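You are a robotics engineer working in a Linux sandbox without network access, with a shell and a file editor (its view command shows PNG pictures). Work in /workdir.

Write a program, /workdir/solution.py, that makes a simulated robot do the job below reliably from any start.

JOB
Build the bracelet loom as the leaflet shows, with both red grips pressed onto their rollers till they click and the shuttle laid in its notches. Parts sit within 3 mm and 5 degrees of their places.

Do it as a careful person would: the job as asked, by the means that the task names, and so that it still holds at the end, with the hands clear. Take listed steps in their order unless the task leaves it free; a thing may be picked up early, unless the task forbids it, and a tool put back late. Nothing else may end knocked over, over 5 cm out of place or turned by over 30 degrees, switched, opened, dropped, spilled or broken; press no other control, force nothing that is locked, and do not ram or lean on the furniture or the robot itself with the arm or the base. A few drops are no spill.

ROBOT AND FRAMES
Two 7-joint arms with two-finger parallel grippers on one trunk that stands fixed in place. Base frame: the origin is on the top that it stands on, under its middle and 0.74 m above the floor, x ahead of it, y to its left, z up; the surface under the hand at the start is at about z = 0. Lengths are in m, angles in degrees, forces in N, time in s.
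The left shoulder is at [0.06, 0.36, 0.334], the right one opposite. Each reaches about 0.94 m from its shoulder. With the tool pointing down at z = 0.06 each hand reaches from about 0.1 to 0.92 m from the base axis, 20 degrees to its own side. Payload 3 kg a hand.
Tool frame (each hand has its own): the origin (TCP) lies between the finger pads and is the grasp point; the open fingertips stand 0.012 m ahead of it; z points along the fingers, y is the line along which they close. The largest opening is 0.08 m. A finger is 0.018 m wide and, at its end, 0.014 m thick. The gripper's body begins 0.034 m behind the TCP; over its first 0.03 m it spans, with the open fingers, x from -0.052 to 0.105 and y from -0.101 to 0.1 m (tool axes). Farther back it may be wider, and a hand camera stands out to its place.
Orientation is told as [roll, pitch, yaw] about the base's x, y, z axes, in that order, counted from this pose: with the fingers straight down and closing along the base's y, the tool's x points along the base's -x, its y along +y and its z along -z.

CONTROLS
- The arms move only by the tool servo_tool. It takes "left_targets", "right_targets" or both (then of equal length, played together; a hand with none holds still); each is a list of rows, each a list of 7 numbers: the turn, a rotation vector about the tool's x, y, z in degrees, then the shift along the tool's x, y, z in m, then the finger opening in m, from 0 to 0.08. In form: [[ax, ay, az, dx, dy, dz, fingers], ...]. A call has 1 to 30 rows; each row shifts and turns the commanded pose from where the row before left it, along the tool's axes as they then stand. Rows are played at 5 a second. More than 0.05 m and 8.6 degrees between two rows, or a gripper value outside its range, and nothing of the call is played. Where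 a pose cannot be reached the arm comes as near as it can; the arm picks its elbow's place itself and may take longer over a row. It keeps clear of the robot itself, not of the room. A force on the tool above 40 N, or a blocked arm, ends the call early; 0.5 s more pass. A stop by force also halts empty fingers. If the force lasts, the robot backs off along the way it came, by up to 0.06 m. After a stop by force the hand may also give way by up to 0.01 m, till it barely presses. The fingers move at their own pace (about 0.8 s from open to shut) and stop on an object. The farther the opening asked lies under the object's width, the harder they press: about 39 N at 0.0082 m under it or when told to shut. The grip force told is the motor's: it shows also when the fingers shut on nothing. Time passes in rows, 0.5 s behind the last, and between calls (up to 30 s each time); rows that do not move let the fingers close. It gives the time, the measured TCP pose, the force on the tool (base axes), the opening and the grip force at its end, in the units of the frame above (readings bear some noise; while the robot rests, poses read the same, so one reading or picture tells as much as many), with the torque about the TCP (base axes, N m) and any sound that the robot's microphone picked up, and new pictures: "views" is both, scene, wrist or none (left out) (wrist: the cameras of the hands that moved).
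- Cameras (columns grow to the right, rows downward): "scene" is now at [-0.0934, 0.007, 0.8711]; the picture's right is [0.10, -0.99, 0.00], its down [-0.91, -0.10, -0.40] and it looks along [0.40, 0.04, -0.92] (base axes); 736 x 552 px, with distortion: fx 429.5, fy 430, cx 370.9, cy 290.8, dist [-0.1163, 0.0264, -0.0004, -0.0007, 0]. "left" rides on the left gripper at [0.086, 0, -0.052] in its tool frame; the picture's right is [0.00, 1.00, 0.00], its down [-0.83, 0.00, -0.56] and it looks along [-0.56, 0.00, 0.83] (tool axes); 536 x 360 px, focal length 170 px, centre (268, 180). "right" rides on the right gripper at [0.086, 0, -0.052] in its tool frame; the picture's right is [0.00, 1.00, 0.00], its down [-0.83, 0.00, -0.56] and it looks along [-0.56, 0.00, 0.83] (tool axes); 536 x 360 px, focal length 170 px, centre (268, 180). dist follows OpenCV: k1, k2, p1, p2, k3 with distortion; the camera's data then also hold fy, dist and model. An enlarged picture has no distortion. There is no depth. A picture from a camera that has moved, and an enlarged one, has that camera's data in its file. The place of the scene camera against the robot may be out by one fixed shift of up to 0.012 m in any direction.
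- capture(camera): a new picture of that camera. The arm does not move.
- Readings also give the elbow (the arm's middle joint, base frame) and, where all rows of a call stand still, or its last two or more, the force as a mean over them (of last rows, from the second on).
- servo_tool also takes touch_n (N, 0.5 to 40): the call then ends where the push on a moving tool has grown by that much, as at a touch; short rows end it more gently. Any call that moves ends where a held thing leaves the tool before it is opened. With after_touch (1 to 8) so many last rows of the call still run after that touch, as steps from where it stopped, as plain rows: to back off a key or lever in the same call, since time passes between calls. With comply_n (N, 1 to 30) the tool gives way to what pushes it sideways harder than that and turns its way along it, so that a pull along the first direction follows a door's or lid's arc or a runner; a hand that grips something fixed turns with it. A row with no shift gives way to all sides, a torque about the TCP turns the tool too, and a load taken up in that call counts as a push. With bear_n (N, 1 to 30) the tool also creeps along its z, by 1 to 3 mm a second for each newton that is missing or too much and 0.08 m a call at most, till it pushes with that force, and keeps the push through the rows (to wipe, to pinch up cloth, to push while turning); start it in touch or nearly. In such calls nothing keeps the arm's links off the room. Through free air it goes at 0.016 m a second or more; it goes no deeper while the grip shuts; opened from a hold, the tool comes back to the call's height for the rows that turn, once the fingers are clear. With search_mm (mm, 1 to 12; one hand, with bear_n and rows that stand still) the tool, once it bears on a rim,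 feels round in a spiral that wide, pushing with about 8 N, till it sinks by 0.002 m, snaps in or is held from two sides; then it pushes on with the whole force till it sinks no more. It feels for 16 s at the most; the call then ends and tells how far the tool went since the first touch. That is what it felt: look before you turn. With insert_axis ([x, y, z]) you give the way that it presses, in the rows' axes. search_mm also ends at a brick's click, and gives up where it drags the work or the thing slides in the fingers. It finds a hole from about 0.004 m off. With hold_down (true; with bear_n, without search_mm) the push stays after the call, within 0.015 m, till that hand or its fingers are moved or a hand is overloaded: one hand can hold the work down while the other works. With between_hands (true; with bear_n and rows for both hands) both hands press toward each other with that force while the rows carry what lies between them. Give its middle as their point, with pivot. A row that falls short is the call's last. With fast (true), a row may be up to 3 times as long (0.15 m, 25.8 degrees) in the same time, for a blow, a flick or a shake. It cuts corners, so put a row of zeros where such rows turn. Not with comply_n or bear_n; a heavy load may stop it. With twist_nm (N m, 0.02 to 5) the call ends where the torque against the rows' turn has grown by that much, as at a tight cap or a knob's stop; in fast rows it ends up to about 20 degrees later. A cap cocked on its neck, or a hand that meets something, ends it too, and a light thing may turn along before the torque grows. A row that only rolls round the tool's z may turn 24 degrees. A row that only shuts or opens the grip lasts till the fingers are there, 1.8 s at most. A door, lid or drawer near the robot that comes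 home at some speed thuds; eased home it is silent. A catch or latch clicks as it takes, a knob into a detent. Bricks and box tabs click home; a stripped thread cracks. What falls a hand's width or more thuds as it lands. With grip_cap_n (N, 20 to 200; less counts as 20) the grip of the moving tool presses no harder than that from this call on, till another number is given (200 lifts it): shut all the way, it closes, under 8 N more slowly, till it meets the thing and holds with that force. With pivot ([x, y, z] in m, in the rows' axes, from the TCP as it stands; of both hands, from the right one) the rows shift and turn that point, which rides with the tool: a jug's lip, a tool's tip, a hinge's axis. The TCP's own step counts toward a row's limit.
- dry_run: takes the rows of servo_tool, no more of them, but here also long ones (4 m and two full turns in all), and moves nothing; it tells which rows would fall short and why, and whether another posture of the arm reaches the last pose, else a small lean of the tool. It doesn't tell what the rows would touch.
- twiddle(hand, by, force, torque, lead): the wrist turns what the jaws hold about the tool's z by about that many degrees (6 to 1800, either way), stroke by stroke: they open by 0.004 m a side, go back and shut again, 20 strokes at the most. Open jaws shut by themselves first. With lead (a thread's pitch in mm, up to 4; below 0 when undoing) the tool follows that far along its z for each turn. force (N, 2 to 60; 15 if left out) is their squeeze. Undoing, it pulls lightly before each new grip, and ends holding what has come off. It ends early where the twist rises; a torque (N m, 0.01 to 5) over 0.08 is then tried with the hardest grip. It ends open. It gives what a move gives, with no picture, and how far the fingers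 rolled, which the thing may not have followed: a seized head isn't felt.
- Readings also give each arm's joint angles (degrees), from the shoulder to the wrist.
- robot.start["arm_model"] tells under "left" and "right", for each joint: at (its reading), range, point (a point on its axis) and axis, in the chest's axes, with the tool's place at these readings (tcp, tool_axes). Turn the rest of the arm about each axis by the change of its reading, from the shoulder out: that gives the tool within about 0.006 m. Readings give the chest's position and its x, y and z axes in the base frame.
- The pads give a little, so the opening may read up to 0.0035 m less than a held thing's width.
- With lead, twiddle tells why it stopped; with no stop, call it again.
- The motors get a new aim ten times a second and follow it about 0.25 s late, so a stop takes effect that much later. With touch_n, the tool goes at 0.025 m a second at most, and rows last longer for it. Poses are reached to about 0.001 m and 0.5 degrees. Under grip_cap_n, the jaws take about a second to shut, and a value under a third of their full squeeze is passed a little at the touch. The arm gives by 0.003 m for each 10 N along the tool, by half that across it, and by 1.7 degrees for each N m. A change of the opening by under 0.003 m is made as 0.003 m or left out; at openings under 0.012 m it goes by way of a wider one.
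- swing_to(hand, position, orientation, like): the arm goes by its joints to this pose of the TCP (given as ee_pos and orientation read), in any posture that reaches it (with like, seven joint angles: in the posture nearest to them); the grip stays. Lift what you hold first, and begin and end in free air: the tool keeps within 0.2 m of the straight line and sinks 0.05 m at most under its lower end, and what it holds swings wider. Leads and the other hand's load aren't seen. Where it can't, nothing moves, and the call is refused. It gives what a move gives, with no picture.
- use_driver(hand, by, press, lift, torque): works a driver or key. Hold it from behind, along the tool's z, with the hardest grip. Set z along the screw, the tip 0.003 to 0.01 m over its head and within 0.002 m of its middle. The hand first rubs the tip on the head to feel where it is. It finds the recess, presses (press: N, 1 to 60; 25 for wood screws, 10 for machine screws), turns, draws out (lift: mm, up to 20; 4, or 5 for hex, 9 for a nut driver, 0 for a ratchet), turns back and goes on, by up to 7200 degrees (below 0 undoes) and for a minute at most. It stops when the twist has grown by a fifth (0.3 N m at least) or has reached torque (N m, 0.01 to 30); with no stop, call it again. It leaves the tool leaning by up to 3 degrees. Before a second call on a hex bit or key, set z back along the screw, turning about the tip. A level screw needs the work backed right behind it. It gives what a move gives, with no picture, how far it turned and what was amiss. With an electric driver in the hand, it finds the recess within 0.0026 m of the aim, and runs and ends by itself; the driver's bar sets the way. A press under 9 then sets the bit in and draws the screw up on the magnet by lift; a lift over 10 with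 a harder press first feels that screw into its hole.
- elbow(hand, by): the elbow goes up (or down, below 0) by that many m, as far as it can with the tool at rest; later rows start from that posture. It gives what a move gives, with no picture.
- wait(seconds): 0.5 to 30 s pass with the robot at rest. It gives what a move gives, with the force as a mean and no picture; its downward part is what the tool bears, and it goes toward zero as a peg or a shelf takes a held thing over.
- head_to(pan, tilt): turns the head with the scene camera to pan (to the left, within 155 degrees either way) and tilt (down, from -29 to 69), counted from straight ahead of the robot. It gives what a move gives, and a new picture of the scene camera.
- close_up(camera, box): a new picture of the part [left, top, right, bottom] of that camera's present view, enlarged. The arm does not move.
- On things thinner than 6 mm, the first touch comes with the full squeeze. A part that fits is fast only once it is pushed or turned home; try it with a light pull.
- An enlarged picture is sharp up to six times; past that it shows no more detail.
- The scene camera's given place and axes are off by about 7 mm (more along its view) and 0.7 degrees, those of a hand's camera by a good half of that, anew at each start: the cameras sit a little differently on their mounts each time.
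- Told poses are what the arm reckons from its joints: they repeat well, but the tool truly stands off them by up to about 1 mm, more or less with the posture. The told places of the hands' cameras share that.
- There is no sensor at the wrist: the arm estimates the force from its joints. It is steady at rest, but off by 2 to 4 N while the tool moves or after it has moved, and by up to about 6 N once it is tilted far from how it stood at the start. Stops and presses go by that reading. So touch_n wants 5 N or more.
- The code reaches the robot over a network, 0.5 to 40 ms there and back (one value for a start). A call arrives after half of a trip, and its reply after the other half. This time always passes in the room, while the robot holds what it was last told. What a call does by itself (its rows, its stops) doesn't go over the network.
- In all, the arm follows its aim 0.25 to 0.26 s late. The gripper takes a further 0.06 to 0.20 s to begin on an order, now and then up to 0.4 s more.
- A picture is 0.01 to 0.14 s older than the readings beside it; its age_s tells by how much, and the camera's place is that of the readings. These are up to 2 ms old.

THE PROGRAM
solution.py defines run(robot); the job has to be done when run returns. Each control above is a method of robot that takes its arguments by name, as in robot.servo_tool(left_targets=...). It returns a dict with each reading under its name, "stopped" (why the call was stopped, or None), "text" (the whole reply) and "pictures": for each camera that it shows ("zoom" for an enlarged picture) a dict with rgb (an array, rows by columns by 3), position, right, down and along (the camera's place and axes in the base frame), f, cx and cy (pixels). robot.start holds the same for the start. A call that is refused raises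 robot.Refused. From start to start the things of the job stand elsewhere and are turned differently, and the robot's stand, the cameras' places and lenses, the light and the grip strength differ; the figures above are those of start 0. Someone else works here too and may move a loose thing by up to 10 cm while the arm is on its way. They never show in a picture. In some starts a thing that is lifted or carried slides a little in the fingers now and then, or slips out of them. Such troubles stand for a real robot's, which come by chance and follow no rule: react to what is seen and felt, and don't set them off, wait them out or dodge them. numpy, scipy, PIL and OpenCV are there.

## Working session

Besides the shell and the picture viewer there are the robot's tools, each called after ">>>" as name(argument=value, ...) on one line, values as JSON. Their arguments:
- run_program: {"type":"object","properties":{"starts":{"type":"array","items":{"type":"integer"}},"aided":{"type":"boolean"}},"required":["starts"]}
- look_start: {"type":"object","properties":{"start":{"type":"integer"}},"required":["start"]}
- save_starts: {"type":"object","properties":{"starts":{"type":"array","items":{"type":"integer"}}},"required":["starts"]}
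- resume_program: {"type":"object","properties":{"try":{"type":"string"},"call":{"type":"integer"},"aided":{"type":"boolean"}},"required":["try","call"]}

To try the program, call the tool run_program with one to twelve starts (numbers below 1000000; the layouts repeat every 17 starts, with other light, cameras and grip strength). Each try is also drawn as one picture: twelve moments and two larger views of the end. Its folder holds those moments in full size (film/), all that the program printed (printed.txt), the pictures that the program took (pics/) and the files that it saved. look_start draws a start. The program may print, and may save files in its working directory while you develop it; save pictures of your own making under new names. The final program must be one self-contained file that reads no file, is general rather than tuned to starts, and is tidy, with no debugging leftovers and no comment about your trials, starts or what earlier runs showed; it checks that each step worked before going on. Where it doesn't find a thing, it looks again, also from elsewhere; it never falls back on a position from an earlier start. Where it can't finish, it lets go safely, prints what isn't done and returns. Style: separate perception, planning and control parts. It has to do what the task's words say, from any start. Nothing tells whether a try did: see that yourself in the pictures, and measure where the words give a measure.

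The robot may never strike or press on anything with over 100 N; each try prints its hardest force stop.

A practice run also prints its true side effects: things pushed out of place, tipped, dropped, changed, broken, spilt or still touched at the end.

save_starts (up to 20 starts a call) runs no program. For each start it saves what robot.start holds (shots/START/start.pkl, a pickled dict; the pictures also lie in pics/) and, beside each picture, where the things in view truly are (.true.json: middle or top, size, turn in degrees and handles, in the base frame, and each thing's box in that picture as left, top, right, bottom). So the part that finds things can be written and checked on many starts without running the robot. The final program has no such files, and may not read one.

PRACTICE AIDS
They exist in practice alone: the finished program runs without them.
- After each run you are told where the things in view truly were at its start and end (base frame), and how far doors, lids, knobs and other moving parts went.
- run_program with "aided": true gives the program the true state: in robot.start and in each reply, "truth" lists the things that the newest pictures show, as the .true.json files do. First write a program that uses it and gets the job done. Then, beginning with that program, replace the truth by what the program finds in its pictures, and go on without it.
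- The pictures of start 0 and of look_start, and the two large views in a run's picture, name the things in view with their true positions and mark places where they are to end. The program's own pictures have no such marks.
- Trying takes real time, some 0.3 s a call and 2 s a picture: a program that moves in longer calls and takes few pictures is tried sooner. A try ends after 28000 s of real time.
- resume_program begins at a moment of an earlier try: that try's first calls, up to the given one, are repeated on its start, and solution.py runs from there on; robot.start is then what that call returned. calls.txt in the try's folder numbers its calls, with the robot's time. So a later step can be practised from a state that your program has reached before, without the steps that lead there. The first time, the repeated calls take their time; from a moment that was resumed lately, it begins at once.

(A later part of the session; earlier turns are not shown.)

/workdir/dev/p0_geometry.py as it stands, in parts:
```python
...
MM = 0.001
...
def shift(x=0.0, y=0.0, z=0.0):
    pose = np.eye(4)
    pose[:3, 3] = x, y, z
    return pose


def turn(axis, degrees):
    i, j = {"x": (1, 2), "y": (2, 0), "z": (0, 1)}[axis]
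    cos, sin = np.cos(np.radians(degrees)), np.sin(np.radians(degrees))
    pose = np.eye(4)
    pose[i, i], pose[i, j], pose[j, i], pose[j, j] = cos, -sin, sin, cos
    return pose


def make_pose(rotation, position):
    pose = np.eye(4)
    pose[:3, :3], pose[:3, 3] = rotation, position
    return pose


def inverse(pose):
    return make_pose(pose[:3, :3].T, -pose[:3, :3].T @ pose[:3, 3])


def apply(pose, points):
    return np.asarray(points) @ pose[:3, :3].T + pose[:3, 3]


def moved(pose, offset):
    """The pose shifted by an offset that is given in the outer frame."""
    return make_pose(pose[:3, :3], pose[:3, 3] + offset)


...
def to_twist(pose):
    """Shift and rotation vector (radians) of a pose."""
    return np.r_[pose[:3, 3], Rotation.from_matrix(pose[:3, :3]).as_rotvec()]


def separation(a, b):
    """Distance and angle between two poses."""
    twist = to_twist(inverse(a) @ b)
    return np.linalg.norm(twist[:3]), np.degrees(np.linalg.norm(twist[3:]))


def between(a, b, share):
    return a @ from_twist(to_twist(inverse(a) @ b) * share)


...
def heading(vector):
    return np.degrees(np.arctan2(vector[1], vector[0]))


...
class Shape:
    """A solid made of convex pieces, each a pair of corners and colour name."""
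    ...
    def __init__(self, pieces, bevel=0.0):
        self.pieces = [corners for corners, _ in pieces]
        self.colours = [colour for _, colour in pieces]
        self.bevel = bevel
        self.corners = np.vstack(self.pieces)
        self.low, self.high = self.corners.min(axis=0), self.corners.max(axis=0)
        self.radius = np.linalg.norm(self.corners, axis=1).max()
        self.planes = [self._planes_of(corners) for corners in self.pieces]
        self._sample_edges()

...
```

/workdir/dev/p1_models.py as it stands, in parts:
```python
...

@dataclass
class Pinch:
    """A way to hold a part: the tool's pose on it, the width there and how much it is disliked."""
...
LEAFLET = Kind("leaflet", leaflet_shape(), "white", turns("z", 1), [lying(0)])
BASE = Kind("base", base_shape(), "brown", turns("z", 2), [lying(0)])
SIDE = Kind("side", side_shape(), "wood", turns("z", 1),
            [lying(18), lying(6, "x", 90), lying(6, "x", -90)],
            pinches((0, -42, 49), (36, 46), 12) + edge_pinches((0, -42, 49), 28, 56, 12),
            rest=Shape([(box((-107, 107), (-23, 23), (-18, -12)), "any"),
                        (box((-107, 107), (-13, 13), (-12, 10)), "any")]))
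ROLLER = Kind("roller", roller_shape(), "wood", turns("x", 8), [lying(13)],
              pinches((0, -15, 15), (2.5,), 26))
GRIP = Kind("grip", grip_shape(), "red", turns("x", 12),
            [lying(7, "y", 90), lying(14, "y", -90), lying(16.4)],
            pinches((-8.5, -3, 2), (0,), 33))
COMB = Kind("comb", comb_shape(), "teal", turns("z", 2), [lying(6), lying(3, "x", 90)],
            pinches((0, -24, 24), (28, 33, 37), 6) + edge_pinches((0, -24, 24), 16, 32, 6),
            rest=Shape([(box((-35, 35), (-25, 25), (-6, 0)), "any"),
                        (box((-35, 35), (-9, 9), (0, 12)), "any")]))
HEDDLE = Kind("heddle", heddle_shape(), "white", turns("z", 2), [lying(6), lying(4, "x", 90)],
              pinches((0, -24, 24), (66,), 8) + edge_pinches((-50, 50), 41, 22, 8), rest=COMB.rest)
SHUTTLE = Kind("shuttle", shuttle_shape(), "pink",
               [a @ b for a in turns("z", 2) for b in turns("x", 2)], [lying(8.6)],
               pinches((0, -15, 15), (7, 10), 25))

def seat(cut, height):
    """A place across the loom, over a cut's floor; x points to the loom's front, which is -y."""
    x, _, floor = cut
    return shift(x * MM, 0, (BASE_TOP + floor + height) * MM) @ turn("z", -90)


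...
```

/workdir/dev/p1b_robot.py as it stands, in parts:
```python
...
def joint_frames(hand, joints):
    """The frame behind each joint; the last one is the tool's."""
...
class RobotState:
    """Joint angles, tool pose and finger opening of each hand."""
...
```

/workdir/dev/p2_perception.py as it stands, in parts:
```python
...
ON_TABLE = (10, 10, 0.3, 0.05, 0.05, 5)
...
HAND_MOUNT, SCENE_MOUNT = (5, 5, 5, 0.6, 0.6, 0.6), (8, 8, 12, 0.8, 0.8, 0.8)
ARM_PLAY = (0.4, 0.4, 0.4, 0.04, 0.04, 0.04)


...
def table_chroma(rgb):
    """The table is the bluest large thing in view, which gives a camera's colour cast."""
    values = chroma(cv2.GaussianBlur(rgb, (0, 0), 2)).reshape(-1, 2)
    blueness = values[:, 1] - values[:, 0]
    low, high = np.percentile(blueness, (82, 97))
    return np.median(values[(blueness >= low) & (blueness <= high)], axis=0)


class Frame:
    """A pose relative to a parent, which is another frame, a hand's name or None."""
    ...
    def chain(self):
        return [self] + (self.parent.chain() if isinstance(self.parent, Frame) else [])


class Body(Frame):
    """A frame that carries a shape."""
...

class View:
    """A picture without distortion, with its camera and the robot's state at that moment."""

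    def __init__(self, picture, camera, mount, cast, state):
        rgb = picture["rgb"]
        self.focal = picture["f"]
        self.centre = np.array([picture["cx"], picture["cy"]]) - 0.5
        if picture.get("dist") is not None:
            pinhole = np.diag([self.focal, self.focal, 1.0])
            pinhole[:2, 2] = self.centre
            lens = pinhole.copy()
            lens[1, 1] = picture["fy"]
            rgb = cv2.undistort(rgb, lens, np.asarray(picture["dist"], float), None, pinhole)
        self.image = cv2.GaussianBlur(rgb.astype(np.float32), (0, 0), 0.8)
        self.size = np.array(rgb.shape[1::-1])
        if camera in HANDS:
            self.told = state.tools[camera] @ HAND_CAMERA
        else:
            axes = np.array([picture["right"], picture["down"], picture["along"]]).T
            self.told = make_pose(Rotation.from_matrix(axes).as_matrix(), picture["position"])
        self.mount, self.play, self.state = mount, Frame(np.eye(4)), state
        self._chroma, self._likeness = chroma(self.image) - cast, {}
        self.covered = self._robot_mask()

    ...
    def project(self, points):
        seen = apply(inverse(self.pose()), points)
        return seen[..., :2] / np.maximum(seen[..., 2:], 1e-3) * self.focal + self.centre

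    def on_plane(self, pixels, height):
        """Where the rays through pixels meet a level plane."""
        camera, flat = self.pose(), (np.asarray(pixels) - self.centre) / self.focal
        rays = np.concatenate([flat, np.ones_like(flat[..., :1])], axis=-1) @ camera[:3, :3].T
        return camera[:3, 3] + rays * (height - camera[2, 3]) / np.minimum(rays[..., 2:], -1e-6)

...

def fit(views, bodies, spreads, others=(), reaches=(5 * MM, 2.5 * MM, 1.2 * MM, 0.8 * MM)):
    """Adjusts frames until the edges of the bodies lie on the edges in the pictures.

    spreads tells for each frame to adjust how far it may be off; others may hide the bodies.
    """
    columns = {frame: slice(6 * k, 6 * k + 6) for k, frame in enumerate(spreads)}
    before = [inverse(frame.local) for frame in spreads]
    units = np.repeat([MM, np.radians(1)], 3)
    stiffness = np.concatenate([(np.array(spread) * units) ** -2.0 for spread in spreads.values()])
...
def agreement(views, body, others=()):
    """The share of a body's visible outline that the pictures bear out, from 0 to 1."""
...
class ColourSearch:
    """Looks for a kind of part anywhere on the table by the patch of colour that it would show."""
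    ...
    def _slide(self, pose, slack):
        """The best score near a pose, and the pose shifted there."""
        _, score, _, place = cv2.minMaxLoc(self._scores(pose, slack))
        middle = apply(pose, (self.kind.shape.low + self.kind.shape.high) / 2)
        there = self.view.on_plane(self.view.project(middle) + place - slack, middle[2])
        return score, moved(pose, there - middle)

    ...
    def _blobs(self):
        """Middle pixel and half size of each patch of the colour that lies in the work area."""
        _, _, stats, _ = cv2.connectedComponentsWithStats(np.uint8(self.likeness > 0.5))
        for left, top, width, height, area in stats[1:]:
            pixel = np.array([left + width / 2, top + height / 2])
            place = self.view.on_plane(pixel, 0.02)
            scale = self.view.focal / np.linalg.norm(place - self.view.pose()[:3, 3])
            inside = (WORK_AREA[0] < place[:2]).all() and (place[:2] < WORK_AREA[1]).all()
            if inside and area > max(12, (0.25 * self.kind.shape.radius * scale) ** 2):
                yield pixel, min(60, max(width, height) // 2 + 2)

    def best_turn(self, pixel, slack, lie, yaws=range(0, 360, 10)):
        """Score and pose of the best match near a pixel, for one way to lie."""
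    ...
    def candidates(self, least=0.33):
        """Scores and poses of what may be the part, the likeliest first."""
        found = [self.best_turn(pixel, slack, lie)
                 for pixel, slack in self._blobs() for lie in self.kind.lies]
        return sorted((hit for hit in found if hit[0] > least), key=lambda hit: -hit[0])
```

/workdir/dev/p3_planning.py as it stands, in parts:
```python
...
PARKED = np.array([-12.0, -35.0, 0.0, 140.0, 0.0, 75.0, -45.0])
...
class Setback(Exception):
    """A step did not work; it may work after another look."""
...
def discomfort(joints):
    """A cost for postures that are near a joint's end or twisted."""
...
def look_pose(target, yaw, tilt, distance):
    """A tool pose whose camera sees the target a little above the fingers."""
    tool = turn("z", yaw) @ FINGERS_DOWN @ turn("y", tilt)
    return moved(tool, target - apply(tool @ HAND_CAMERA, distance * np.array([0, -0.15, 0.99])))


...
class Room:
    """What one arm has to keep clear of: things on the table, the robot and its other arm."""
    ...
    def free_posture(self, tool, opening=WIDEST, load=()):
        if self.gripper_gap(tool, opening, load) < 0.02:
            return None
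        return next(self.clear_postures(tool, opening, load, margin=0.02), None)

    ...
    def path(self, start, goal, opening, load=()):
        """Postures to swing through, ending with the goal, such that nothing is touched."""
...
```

```bash
cd /workdir; cat > dev/p4_control.py <<'E'


# ======================================================================================
# Control
# ======================================================================================

STRIDE = 0.03
TOUCH = 7


class Rig:
    """The robot's controls in terms of poses, with its latest readings."""

    def __init__(self, robot):
        self.robot, self.reading = robot, robot.start
        self.aims = {hand: self.tool(hand) for hand in HANDS}
        self.finger_aims = {hand: min(WIDEST, self.opening(hand)) for hand in HANDS}

    def tool(self, hand):
        rotation = Rotation.from_euler("xyz", self.reading[f"{hand}_orientation"], degrees=True)
        return make_pose(rotation.as_matrix(), self.reading[f"{hand}_ee_pos"]) @ FINGERS_DOWN

    def joints(self, hand):
        return np.array(self.reading[f"{hand}_joint angles"])

    def opening(self, hand):
        return self.reading[f"{hand}_finger_gap"]

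    def force(self, hand):
        return np.array(self.reading[f"{hand}_force"])

    def state(self):
        return RobotState(*({hand: read(hand) for hand in HANDS}
                            for read in (self.joints, self.tool, self.opening)))

    def _call(self, control, **arguments):
        try:
            reply = getattr(self.robot, control)(**arguments)
        except self.robot.Refused as refusal:
            raise Setback(f"{control} was refused: {refusal}") from refusal
        if "left_ee_pos" in reply:
            self.reading = reply
        return reply

    def picture(self, camera, window=None):
        if window is None:
            return self._call("capture", camera=camera)["pictures"][camera]
        return self._call("close_up", camera=camera, box=window)["pictures"]["zoom"]

    def rest(self):
        self._call("wait", seconds=0.5)

    def _rows(self, hand, poses):
        twists = [to_twist(inverse(a) @ b) for a, b in itertools.pairwise([self.aims[hand], *poses])]
        return [[*np.degrees(twist[3:]).tolist(), *twist[:3].tolist(), float(self.finger_aims[hand])]
                for twist in twists]

    def _steps(self, hand, poses, stride):
        steps = []
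        for start, end in itertools.pairwise([self.aims[hand], *poses]):
            distance, angle = separation(start, end)
            count = 1 + int(max(distance / stride, angle / 7))
            steps += [between(start, end, (k + 1) / count) for k in range(count)]
        return steps

    def play(self, hand, *poses, stride=STRIDE, **options):
        """Moves a tool in straight lines through poses; returns why it stopped early, if it did."""
        steps = self._steps(hand, poses, stride)
        for first in range(0, len(steps), 30):
            rows = {f"{hand}_targets": self._rows(hand, steps[first:first + 30])}
            stopped = self._call("servo_tool", **rows, **options)["stopped"]
            strayed = separation(self.tool(hand), steps[first:first + 30][-1])[0] > 0.012
            if stopped or strayed or "bear_n" in options:
                self.aims[hand] = self.tool(hand)
            else:
                self.aims[hand] = steps[first:first + 30][-1]
            if stopped or strayed and "bear_n" not in options:
                return stopped or "out of reach"
        return None

    def glide(self, hand, *poses, **options):
        """Moves through free air."""
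        stopped = self.play(hand, *poses, **options)
        if stopped:
            raise Setback(f"the {hand} hand was stopped: {stopped}")

    def settle(self, hand, pose, within=0.3 * MM):
        """Brings a tool to rest at a pose in free air, as exactly as the joints allow."""
        self.glide(hand, pose, pose, pose)
        for _ in range(4):
            distance, angle = separation(self.tool(hand), pose)
            if max(distance, np.radians(angle) * 0.07) < within:
                break
            aim = self.aims[hand] @ between(np.eye(4), inverse(self.tool(hand)) @ pose, 0.8)
            self.glide(hand, aim, aim)
            self.aims[hand] = pose

    def can_reach(self, hand, *poses):
        rows = self._rows(hand, self._steps(hand, poses, STRIDE)[:30])
        return "short" not in self._call("dry_run", **{f"{hand}_targets": rows})["text"]

    def fingers(self, hand, opening):
        """Opens or shuts the fingers and waits until they stand still."""
        if opening == self.finger_aims[hand]:
            return
        self.finger_aims[hand] = opening
        for _ in range(3):
            before = self.opening(hand)
            self.play(hand, self.aims[hand], self.aims[hand])
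            if min(abs(self.opening(hand) - width) for width in (before, opening)) < 0.5 * MM:
                return

    def swing(self, hand, joints):
        tool = joint_frames(hand, joints)[-1]
        angles = Rotation.from_matrix((tool @ FINGERS_DOWN)[:3, :3]).as_euler("xyz", degrees=True)
        reply = self._call("swing_to", hand=hand, position=tool[:3, 3].tolist(),
                           orientation=angles.tolist(), like=joints.tolist())
        self.aims[hand] = self.tool(hand) if reply["stopped"] else tool
        if reply["stopped"]:
            raise Setback(f"the {hand} arm was stopped: {reply['stopped']}")
E
cat > dev/p2b_world.py <<'E'


class Part(Body):
    """A part of the kit: loose on the table, held in a hand, or seated in the loom."""

    def __init__(self, kind, local, parent=None):
        super().__init__(kind.shape, local, parent)
        self.kind, self.rest = kind, None


def levelled(pose):
    return shift(*pose[:2, 3]) @ turn("z", heading(pose[:3, 0]))


def half_turned(shape, pose):
    """The pose turned end for end about the upright through the shape's middle."""
    middle = shift(*apply(pose, shape.middle))
    return middle @ turn("z", 180) @ inverse(middle) @ pose


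def mismatch(kind, pose, other):
    """Distance and angle between two poses of a part, counting turns that leave it alike as none."""
    return min((separation(pose @ twin, other) for twin in kind.twins), key=lambda pair: pair[1])


class World:
    """What is known about the things on the table."""

    def __init__(self):
        self.base = None
        self.parts, self.furniture = [], []

    def bodies(self):
        return ([self.base] if self.base else []) + self.parts + self.furniture

    def loose(self, kind=None):
        return [part for part in self.parts if part.parent is None and kind in (None, part.kind)]

    def seated(self, kind=None):
        return [part for part in self.parts if part.parent is self.base and kind in (None, part.kind)]

    def held(self, hand):
        return next((part for part in self.parts if part.parent == hand), None)

    def add(self, part):
        """Enters a loose part; a plate can only stand on its edge if a rest holds it."""
        self.parts.append(part)
        if part.kind.rest and part.local[2, 2] > 0.95 and part.local[2, 3] < part.kind.lies[0][2, 3] + 2 * MM:
            part.rest = Body(part.kind.rest, part.local)
            self.furniture.append(part.rest)

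    def forget(self, part):
        self.parts.remove(part)

    def measure(self, views, spreads, reaches=FINE):
        """Fits frames to the views; the first view's camera is the one that they are told by."""
        bodies = [body for body in self.bodies() if spreads.keys() & set(body.chain())]
        bodies += [frame for frame in spreads if isinstance(frame, Body) and frame not in bodies]
        plays = {view.play: ARM_PLAY for view in views[1:]}
        fit(views, bodies, {**spreads, **plays}, self.bodies(), reaches)

    def identify(self, views, kind, place, slack):
        """How well the best pose for a part that lies near a place fits the views, and that part."""
        search = ColourSearch(views[0], kind, self.bodies())
        pixel, scale = views[0].project(place), views[0].scale(place)
        trials = []
        for lie in kind.lies:
            score, pose = search.best_turn(pixel, int(slack * scale) + 2, lie)
            other_way = half_turned(kind.shape, pose)
            ways = [pose]
            if mismatch(kind, pose, other_way)[1] > 1:
                ways.append(search.slide(other_way, int(0.02 * scale))[1])
            for way in ways:
                footing = Frame(shift(*way[:2, 3]))
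                part = Part(kind, inverse(footing.local) @ way, footing)
                fit(views, [part], {footing: ON_TABLE}, self.bodies())
                trials.append((agreement(views, part, self.bodies()), score, Part(kind, part.pose())))
        return sorted(trials, key=lambda trial: -trial[0])
E
python - <<'E'
import re
p='/workdir/dev/p2_perception.py'; s=open(p).read()
s=s.replace("reaches=(5 * MM, 2.5 * MM, 1.2 * MM, 0.8 * MM)):","reaches=FINE):")
s=s.replace("ARM_PLAY = (0.4, 0.4, 0.4, 0.04, 0.04, 0.04)\n","ARM_PLAY = (0.5, 0.5, 0.5, 0.04, 0.04, 0.04)\n# How far from its expected place an edge is looked for, round by round.\nCOARSE = (20 * MM, 12 * MM, 7 * MM)\nFINE = (5 * MM, 2.5 * MM, 1.2 * MM, 0.8 * MM)\n")
s=s.replace("_slide(","slide(")
s=s.replace("(self.kind.shape.low + self.kind.shape.high) / 2","self.kind.shape.middle")
s=s.replace('''    def on_plane(self, pixels, height):''','''    def scale(self, place):
        """Pixels to the metre at a place."""
        return self.focal / np.linalg.norm(place - self.pose()[:3, 3])

    def on_plane(self, pixels, height):''')
s=s.replace("scale = self.view.focal / np.linalg.norm(place - self.view.pose()[:3, 3])","scale = self.view.scale(place)")
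open(p,'w').write(s)
p='/workdir/dev/p0_geometry.py'; s=open(p).read()
s=s.replace("        self.radius = np","        self.middle = (self.low + self.high) / 2\n        self.radius = np")
open(p,'w').write(s)
E
cat > dev/t_leaf.py <<'E'
exec(open('dev/common.py').read())
import glob
for f in ['runs/003_start0/shots.pkl']:
    for p in pickle.load(open(f,'rb')):
        if p['name'] in('S','Sz','Lz0','L0'): print(p['name'],{k:(np.round(v,3) if k not in('rgb',) else v.shape) for k,v in p.items() if k in('rgb','position','right','along','f','cx','cy')})
E
python dev/t_leaf.py; grep -n "snap" dev/e1.py
```

```text
L0 {'position': array([0.224, 0.087, 0.235]), 'right': array([1.   , 0.001, 0.001]), 'along': array([ 0.002, -0.244, -0.97 ]), 'f': np.float64(169.6), 'cx': np.float64(268.0), 'cy': np.float64(180.0), 'rgb': (360, 536, 3)}
Lz0 {'position': array([0.224, 0.087, 0.235]), 'right': array([ 1.   , -0.002,  0.003]), 'along': array([ 0.002, -0.247, -0.969]), 'f': np.float64(267.4), 'cx': np.float64(268.0), 'cy': np.float64(180.0), 'rgb': (360, 536, 3)}
S {'position': array([-0.093,  0.007,  0.871]), 'right': array([ 0.104, -0.995,  0.   ]), 'along': array([ 0.398,  0.042, -0.916]), 'f': np.float64(429.5), 'cx': np.float64(370.9), 'cy': np.float64(290.8), 'rgb': (552, 736, 3)}
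Sz {'position': array([-0.093,  0.007,  0.871]), 'right': array([ 0.104, -0.995,  0.   ]), 'along': array([ 0.398,  0.042, -0.916]), 'f': np.float64(1647.4), 'cx': np.float64(332.1), 'cy': np.float64(157.3), 'rgb': (550, 736, 3)}
9:        r=b.snap(f'L{i}','left'); b.snap(f'Lz{i}','left',[98,66,438,294])
15:        r=b.snap(f'R{i}','right'); b.snap(f'Rz{i}','right',[98,66,438,294])
17:    b.snap('S','scene'); b.snap('Sz','scene',[290,250,470,392])
24:    b.snap('sideabove','left')
27:    b.snap('sideheld0','left',[0,0,536,360])
29:    b.snap('sideheld1','left',[88,0,448,360])
33:    b.snap('sideview','right'); b.snap('sideviewz','right',[158,106,378,254])
34:    b.snap('sideviewz1','right',[160,140,280,220]);b.snap('sideviewz2','right',[256,140,376,220])
35:    b.snap('S2','scene')
```

```bash
cd /workdir; cat >> dev/p4_control.py <<'E'


class Arms:
    """Moves the arms about without touching anything."""

    def __init__(self, rig, world):
        self.rig, self.world = rig, world

    def things(self, *without):
        return [(body.shape, body.pose()) for body in self.world.bodies()
                if body.parent not in HANDS and body not in without]

    def room(self, hand, *without):
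        """The room of an arm, with the other arm where it is now."""
        other = OTHER[hand]
        things = self.things(*without)
        things += [(shape, self.rig.tool(other) @ pose) for shape, pose in self.load(other, *without)]
        return Room(hand, things, self.rig.joints(other), self.rig.opening(other))

    def load(self, hand, *without):
        part = self.world.held(hand)
        return [(part.shape, part.local)] if part and part not in without else []

    def travel(self, hand, joints):
        rig = self.rig
        for stop in self.room(hand).path(rig.joints(hand), joints, rig.opening(hand), self.load(hand)):
            rig.swing(hand, stop)

    def park(self, *hands):
        for hand in hands:
            if np.abs(self.rig.joints(hand) - PARKED).max() > 8:
                self.travel(hand, PARKED)

    def rise(self, hand, height):
        tool = self.rig.aims[hand]
        if tool[2, 3] < height:
            self.rig.play(hand, moved(tool, UP * (height - tool[2, 3])))


class Lookout:
    """Takes pictures and keeps the world up to date with them."""

    def __init__(self, rig, arms, world):
        self.rig, self.arms, self.world = rig, arms, world
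        self.pictures = dict(rig.reading["pictures"])
        self.casts = {camera: table_chroma(shot["rgb"]) for camera, shot in self.pictures.items()}
        self.mounts = {camera: Frame(np.eye(4)) for camera in self.pictures}

    def view(self, camera, points=None):
        """A new picture, enlarged round some points if they are given."""
        window, state = None, self.rig.state()
        if points is not None:
            pose = told_pose(self.pictures[camera], camera, state) @ self.mounts[camera].local
            window = window_round(self.pictures[camera], apply(inverse(pose), points))
        return View(self.rig.picture(camera, window), camera, self.mounts[camera], self.casts[camera], state)

    def find_leaflet(self, view):
        search = ColourSearch(view, LEAFLET, [])
        hits = [search.best_turn(view.project(np.array([x, y, 0.13])), 35, np.eye(4), (-98, -90, -82))
                for x in (0.5, 0.6) for y in np.linspace(-0.3, 0.3, 5)]
        boards = [Body(LEAFLET.shape, pose) for _, pose in hits]
        for board in boards:
            fit([view], [board], {board: (20, 20, 6, 0.5, 0.5, 5)}, reaches=COARSE + FINE[:1])
        return max(boards, key=lambda board: agreement([view], board))

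    def calibrate(self):
        """Finds the base, and from its edges how each camera sits on its mount."""
        world, scene = self.world, self.view("scene")
        hits = ColourSearch(scene, BASE, []).candidates()
        if not hits:
            raise Setback("the base is not in view")
        world.furniture = [self.find_leaflet(scene), Body(UNSURVEYED, np.eye(4))]
        rough = hits[0][1]
        around = padded(BASE.shape, rough, 0.035)
        views = []
        for hand in HANDS:
            for joints in plan_looks(self.arms.room(hand), apply(rough, BASE.shape.middle), 3):
                self.arms.travel(hand, joints)
                self.rig.rest()
                views.append(self.view(hand, around))
            self.arms.park(hand)
        views.append(self.view("scene", around))
        world.furniture = []
        world.base = Body(BASE.shape, rough)
        spreads = {world.base: (20, 20, 0.01, 0.01, 0.01, 5), self.mounts["scene"]: SCENE_MOUNT}
        spreads.update({self.mounts[hand]: HAND_MOUNT for hand in HANDS})
        fit(views, [world.base], spreads, reaches=(30 * MM, *COARSE, *FINE[:2]))
        world.measure(views, spreads)
        print("cal", [round(agreement([v], world.base), 2) for v in views])
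        world.furniture = [self.find_leaflet(self.view("scene"))]
E
python - <<'E'
p='/workdir/dev/p2_perception.py'; s=open(p).read()
old=s[s.index("        if camera in HANDS:\n            self.told"):s.index("        self.mount, self.play")]
s=s.replace(old,"        self.told = told_pose(picture, camera, state)\n")
s=s.replace('''class View:''','''def told_pose(picture, camera, state):
    """Where the robot reckons a camera to be."""
    if camera in HANDS:
        return state.tools[camera] @ HAND_CAMERA
    axes = np.array([picture["right"], picture["down"], picture["along"]]).T
    return make_pose(Rotation.from_matrix(axes).as_matrix(), picture["position"])


def window_round(picture, points):
    """The part of a camera's picture that holds points, which are given in the camera's frame."""
    flat = points[:, :2] / np.maximum(points[:, 2:], 0.01)
    if picture.get("dist") is not None:
        square = dot(flat, flat)[:, None].clip(max=2)
        flat = flat * (1 + picture["dist"][0] * square + picture["dist"][1] * square ** 2)
    size = np.array(picture["rgb"].shape[1::-1])
    pixels = (flat * picture["f"] + (picture["cx"], picture["cy"])).clip(0, size)
    half = size * np.clip((np.ptp(pixels, axis=0) / size).max(), 1 / 6, 1) / 2
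    middle = ((pixels.min(axis=0) + pixels.max(axis=0)) / 2).clip(half, size - half)
    return np.r_[middle - half, middle + half].round().astype(int).tolist()


def padded(shape, pose, margin):
    """Corners of a box that holds a posed shape with a margin to spare."""
    return apply(pose, box(*zip(shape.low - margin, shape.high + margin)) / MM)


class View:''')
open(p,'w').write(s)
p='/workdir/dev/p1_models.py'; s=open(p).read()
s=s.replace('''

def seat(cut''','''UNSURVEYED = Shape([(box((0, 700), (-800, 800), (0, 80)), "any")])


def seat(cut''')
open(p,'w').write(s)
p='/workdir/dev/p3_planning.py'; s=open(p).read()
s=s.replace('''@dataclass
class Transfer:''','''def plan_looks(room, target, count):
    """Postures from which a hand's camera sees a target from different sides."""
    options = []
    for yaw, tilt in itertools.product(range(-180, 180, 30), (0, 15, -15)):
        joints = room.free_posture(look_pose(target, yaw, tilt, 0.25))
        if joints is not None:
            options.append((discomfort(joints) + abs(tilt) / 30, yaw, joints))
    chosen = []
    for _, yaw, joints in sorted(options, key=lambda option: option[0]):
        if all(abs((yaw - other + 180) % 360 - 180) >= 90 for other, _ in chosen):
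            chosen.append((yaw, joints))
    return sorted((joints for _, joints in chosen[:count]), key=lambda joints: joints[6])


@dataclass
class Transfer:''')
open(p,'w').write(s)
E
cat > dev/zdebug.py <<'E'


# ---- dev only ----
import pickle as _pk, time as _time, traceback as _tb
from PIL import Image as _Image
np.set_printoptions(suppress=True,linewidth=250,precision=3)
_LOG=open('log.txt','w'); _T0=_time.time(); _N=[0,0]
def log(*a): print(*a,file=_LOG,flush=True)
def tw(T): t=to_twist(T); return np.r_[t[:3]*1000,np.degrees(t[3:])].round(2)
_call0=Rig._call
def _call(self,control,**k):
    _N[0]+=1
    try: r=_call0(self,control,**k)
    except Setback as e: log(f'  #{_N[0]}',control,'REFUSED',e); raise
    h=k.get('hand') or ('left' if 'left_targets' in k else 'right' if 'right_targets' in k else None)
    o={a:b for a,b in k.items() if not a.endswith('targets') and a not in('hand','position','orientation','like')}
    extra={a:b for a,b in r.items() if not a.startswith(('left_','right_','chest','head ','left joints','right joints')) and a not in('stopped','text','time_s','pictures','truth','taken')}
    if h and 'left_ee_pos' in r:
        log(f'  #{_N[0]} t{r["time_s"]}',control,h,len(k.get(h+'_targets',[])),o or '',r[h+'_ee_pos'],r[h+'_orientation'],'F',r[h+'_force'],'M',r[h+'_ft_torque'],'g',r[h+'_finger_gap'],'dq%.0f'%np.abs(self.joints(h)-k['like']).max() if 'like' in k else '','STOP '+r['stopped'] if r['stopped'] else '',extra or '')
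    elif extra: log(f'  #{_N[0]}',control,extra)
    if r.get('truth'): self.truth=r['truth']
    return r
Rig._call=_call
_view0=View.__init__
def _view(self,picture,camera,mount,cast,state):
    _view0(self,picture,camera,mount,cast,state); _N[1]+=1; self.id=_N[1]; self.camera=camera
    p=dict(picture); p['rgb']=cv2.imencode('.jpg',p['rgb'],[cv2.IMWRITE_JPEG_QUALITY,97,cv2.IMWRITE_JPEG_SAMPLING_FACTOR,cv2.IMWRITE_JPEG_SAMPLING_FACTOR_444])[1]
    with open('views.pkl','ab') as f: _pk.dump((self.id,p,camera,mount.local,cast,vars(state)),f)
    log(f'  #{_N[0]} view',self.id,camera)
View.__init__=_view
E
cat >> dev/common.py <<'E'
def load_views(run):
    out={}
    with open(run+'/views.pkl','rb') as f:
        while True:
            try: i,p,cam,m,cast,st=pickle.load(f)
            except EOFError: break
            out[i]=(p,cam,m,cast,st)
    return out
def mkview(rec,mounts=None):
    p,cam,m,cast,st=rec; p=dict(p,rgb=cv2.imdecode(p['rgb'],1))
    v=View(p,cam,mounts[cam] if mounts else Frame(m),cast,RobotState(**st)); v.camera=cam; return v
E
cat > dev/e4.py <<'E'
def run(robot):
    rig,world=Rig(robot),World(); arms=Arms(rig,world); eyes=Lookout(rig,arms,world)
    for h in HANDS: arms.rise(h,0.36)
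    arms.park(*HANDS)
    eyes.calibrate()
    print(tw(world.base.local),{c:tw(m.local) for c,m in eyes.mounts.items()},tw(world.furniture[0].local))
    v=eyes.view('scene')
    for k in (SHUTTLE,SIDE,SIDE,ROLLER,ROLLER,GRIP,GRIP,COMB,COMB,HEDDLE):
        c=ColourSearch(v,k,world.bodies()).candidates()
        if not c: print(k.name,'NONE'); continue
        z=eyes.view('scene',padded(k.shape,c[0][1],.02))
        world.parts.append(Part(k,c[0][1]))
    world.furniture.append(Body(UNSURVEYED,np.eye(4)))
    for h,k in (('left',SIDE),('right',COMB)):
        for q in plan_looks(arms.room(h),world.loose(k)[0].local[:3,3],1):
            arms.travel(h,q); rig.rest(); eyes.view(h)
    print(_time.time()-_T0,rig.reading['time_s'])
E
cat > mk.sh <<'E'
#!/bin/bash
# mk.sh [extra files]: dev build
cd /workdir; cat $(python -c "import glob;print(' '.join(sorted(glob.glob('dev/p[0-9]*.py'))))") "$@" > solution.py; python -c "import ast;ast.parse(open('solution.py').read())"; wc -l solution.py
E
chmod +x mk.sh; ./mk.sh dev/zdebug.py dev/e4.py
```

```text
1477 solution.py
```

>>> run_program(starts=[0])

```text
start 0: the program ran to its end; ended at 53 s after 44 calls; force stops 0; side effects: none; picture: runs/006_start0/film.png
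truly, at the start (base frame, m): loom base middle [0.225, 0.032, 0.011], turned 176.0 degrees; loom side middle [0.391, 0.31, 0.04], turned -69.0 degrees; warp roller middle [0.326, -0.308, 0.013], turned -105.0 degrees; warp comb middle [0.323, -0.193, 0.022], turned -78.0 degrees; loom side middle [0.451, 0.333, 0.04], turned -69.0 degrees; warp roller middle [0.369, -0.399, 0.013], turned -98.0 degrees; warp comb middle [0.372, -0.183, 0.022], turned -78.0 degrees; heddle middle [0.426, -0.171, 0.042], turned -78.0 degrees; shuttle middle [0.075, 0.21, 0.009], turned -38.0 degrees; roller grip middle [0.247, -0.089, 0.011], turned -89.0 degrees; roller grip middle [0.149, -0.113, 0.011], turned 160.0 degrees; leaflet middle [0.634, 0.05, 0.133], turned -90.0 degrees; parts rest middle [0.421, 0.321, 0.014], turned -69.0 degrees; parts rest middle [0.374, -0.182, 0.009], turned -78.0 degrees
truly, at the end (base frame, m): loom base middle [0.225, 0.032, 0.011], turned 176.0 degrees; loom side middle [0.391, 0.31, 0.04], turned -69.0 degrees; warp roller middle [0.326, -0.308, 0.013], turned -105.0 degrees; warp comb middle [0.323, -0.193, 0.022], turned -78.0 degrees; loom side middle [0.451, 0.333, 0.04], turned -69.0 degrees; warp roller middle [0.369, -0.399, 0.013], turned -98.0 degrees; warp comb middle [0.372, -0.183, 0.022], turned -78.0 degrees; heddle middle [0.426, -0.171, 0.042], turned -78.0 degrees; shuttle middle [0.075, 0.21, 0.009], turned -38.0 degrees; roller grip middle [0.247, -0.089, 0.011], turned -89.0 degrees; roller grip middle [0.149, -0.113, 0.011], turned 160.0 degrees; parts rest middle [0.374, -0.182, 0.009], turned -78.0 degrees; parts rest middle [0.421, 0.321, 0.014], turned -69.0 degrees; leaflet middle [0.634, 0.05, 0.133], turned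 -90.0 degrees
cal [np.float64(0.99), np.float64(0.96), np.float64(0.98), np.float64(0.99), np.float64(0.99), np.float64(0.99), np.float64(0.91)]
[226.06  32.01   0.     0.     0.   175.34] {'scene': array([-11.98,  18.14,   2.22,   1.85,   0.35,   0.01]), 'right': array([ 6.68,  2.73,  8.07,  0.33, -0.19, -0.2 ]), 'left': array([-1.75,  2.3 ,  1.68, -0.46, -0.19,  0.02])} [533.87  48.12  16.51  -2.53   1.91 -90.54]
60.22873592376709 52.6
```

```bash
cd /workdir; cat runs/006_start0/log.txt | cut -c1-220
```

```text
  #1 t1.4 servo_tool left 4  [0.5631, 0.2713, 0.3603] [0.1, -0.1, 0.0] F [0.8, 0.5, -1.9] M [0.03, -0.1, 0.03] g 0.0799   
  #2 t2.3 servo_tool right 2  [0.5244, -0.212, 0.3601] [0.0, -0.2, 0.0] F [1.2, -0.9, -1.8] M [0.17, 0.18, -0.06] g 0.0799   
  #3 t4.4 swing_to left 0  [0.4185, 0.4362, 0.4135] [-0.1, -0.2, -32.9] F [-0.4, 0.4, 0.3] M [0.11, -0.08, 0.02] g 0.0799 dq1  
  #4 t6.6 swing_to right 0  [0.4187, -0.4366, 0.4136] [0.0, -0.3, 33.2] F [0.4, 0.5, -0.3] M [-0.03, 0.16, -0.05] g 0.0799 dq1  
  #5 view 1 scene
  #6 t10.3 swing_to left 0  [0.2377, 0.0239, 0.1852] [-0.1, 0.2, 179.8] F [0.3, 0.8, 0.3] M [0.03, -0.12, -0.09] g 0.0799 dq2  
  #8 close_up {'1.41 times; it has an f, cx and cy of its own': ''}
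  #8 view 2 left
  #9 t14.1 swing_to left 0  [0.2156, 0.0459, 0.1846] [0.0, -0.2, -89.7] F [0.7, 0.3, -0.7] M [0.29, -0.14, -0.12] g 0.0799 dq1  
  #11 close_up {'1.38 times; it has an f, cx and cy of its own': ''}
  #11 view 3 left
  #12 t18.9 swing_to left 0  [0.1962, 0.0129, 0.1843] [-0.1, -0.1, 30.0] F [-0.1, 0.4, -0.1] M [0.07, -0.11, 0.08] g 0.0799 dq1  
  #14 close_up {'1.38 times; it has an f, cx and cy of its own': ''}
  #14 view 4 left
  #15 t23.8 swing_to left 0  [0.4184, 0.4368, 0.4139] [-0.1, -0.1, -32.9] F [0.4, -0.8, -0.4] M [0.24, -0.11, -0.18] g 0.0799 dq1  
  #16 t26.3 swing_to right 0  [0.2378, 0.0242, 0.1847] [0.0, 0.1, 180.0] F [2.1, -1.6, -0.4] M [0.37, 0.35, 0.06] g 0.0799 dq1  
  #18 close_up {'1.41 times; it has an f, cx and cy of its own': ''}
  #18 view 5 right
  #19 t30.1 swing_to right 0  [0.2156, 0.0017, 0.1843] [0.0, 0.1, 90.0] F [2.0, -0.8, -0.8] M [0.03, 0.3, -0.06] g 0.0799 dq0  
  #21 close_up {'1.39 times; it has an f, cx and cy of its own': ''}
  #21 view 6 right
  #22 t34.0 swing_to right 0  [0.1933, 0.0238, 0.1843] [-0.3, 0.1, -0.3] F [-0.4, 0.2, -1.3] M [0.07, 0.02, -0.03] g 0.0799 dq3  
  #24 close_up {'1.41 times; it has an f, cx and cy of its own': ''}
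  #24 view 7 right
  #25 t38.3 swing_to right 0  [0.4182, -0.4366, 0.4139] [-0.1, -0.1, 32.7] F [2.0, 0.8, -1.2] M [0.01, 0.28, -0.15] g 0.0799 dq1  
  #26 close_up {'2.96 times; it has an f, cx and cy of its own': ''}
  #26 view 8 scene
  #27 view 9 scene
  #28 view 10 scene
  #29 close_up {'5.46 times; it has an f, cx and cy of its own': ''}
  #29 view 11 scene
  #30 close_up {'5.01 times; it has an f, cx and cy of its own': ''}
  #30 view 12 scene
  #31 close_up {'5.08 times; it has an f, cx and cy of its own': ''}
  #31 view 13 scene
  #32 close_up {'5.65 times; it has an f, cx and cy of its own': ''}
  #32 view 14 scene
  #33 close_up {'5.48 times; it has an f, cx and cy of its own': ''}
  #33 view 15 scene
  #34 close_up {'5.90 times; it has an f, cx and cy of its own': ''}
  #34 view 16 scene
  #35 close_up {'5.83 times; it has an f, cx and cy of its own': ''}
  #35 view 17 scene
  #36 close_up {'5.85 times; it has an f, cx and cy of its own': ''}
  #36 view 18 scene
  #37 close_up {'5.80 times; it has an f, cx and cy of its own': ''}
  #37 view 19 scene
  #38 close_up {'5.83 times; it has an f, cx and cy of its own': ''}
  #38 view 20 scene
  #39 t46.6 swing_to left 0  [0.4175, 0.3086, 0.1919] [0.2, 0.0, 180.0] F [1.3, 0.4, 0.5] M [0.16, -0.04, 0.11] g 0.0799 dq3  
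  #41 view 21 left
  #42 t51.6 swing_to right 0  [0.3423, -0.1826, 0.1791] [0.1, -0.1, -150.0] F [1.4, -2.6, 0.0] M [0.32, 0.09, 0.05] g 0.0799 dq0  
  #44 view 22 right
```

View /workdir/runs/006_start0/film.png

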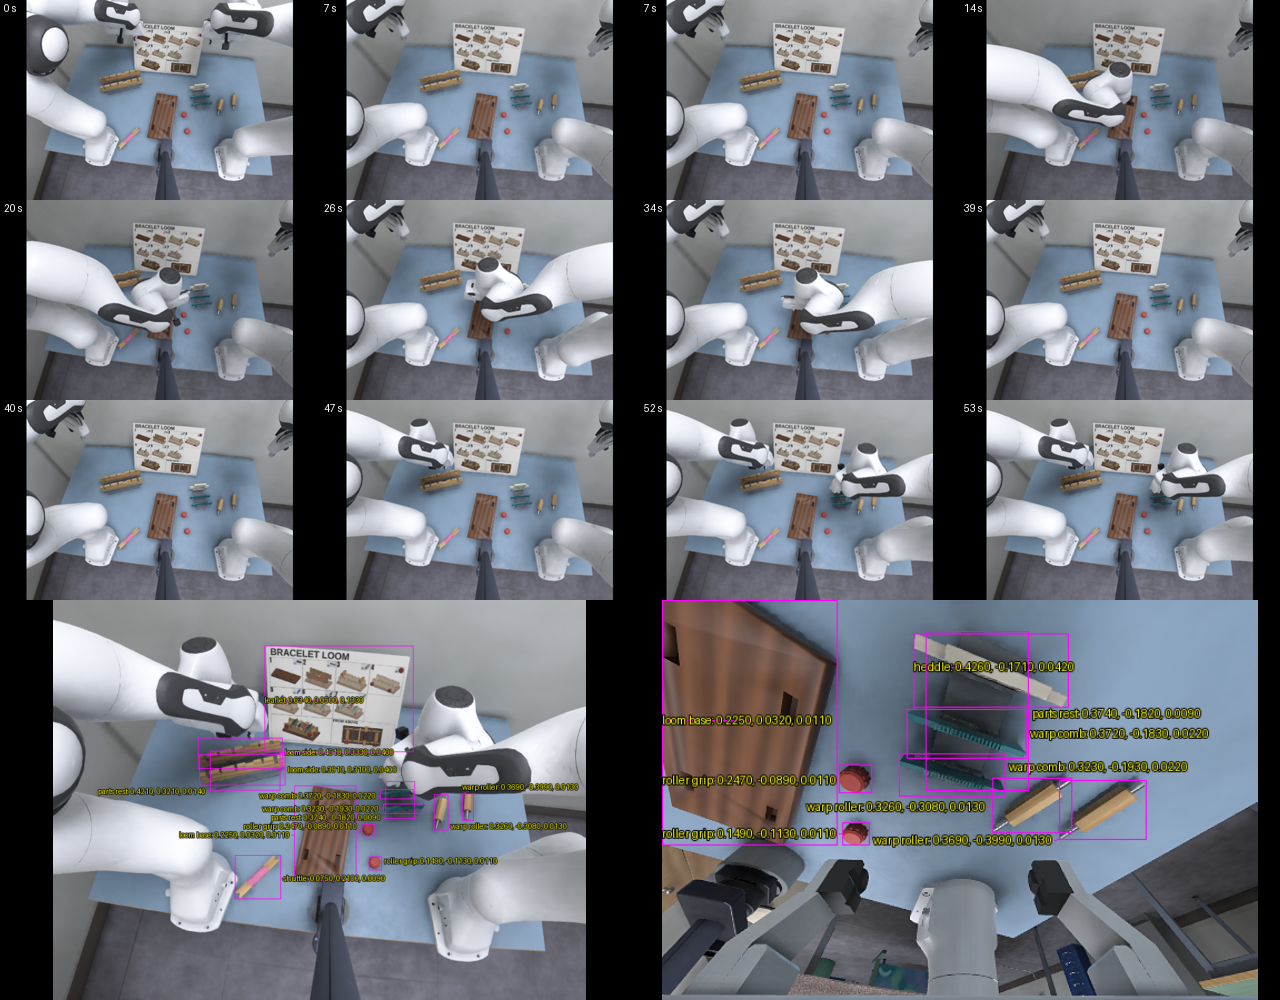

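```bash
cd /workdir; sed -i "s/    elif extra: log(f'  #{_N\[0\]}',control,extra)/    elif extra and control!='close_up': log(f'  #{_N[0]}',control,extra)/" dev/zdebug.py; sed -i 's/print("cal", \[round(agreement(\[v\], world.base), 2) for v in views\])/print("cal", np.array([agreement([v], world.base) for v in views]))/' dev/p4_control.py; ./mk.sh dev/zdebug.py dev/e4.py
```

```text
1477 solution.py
```

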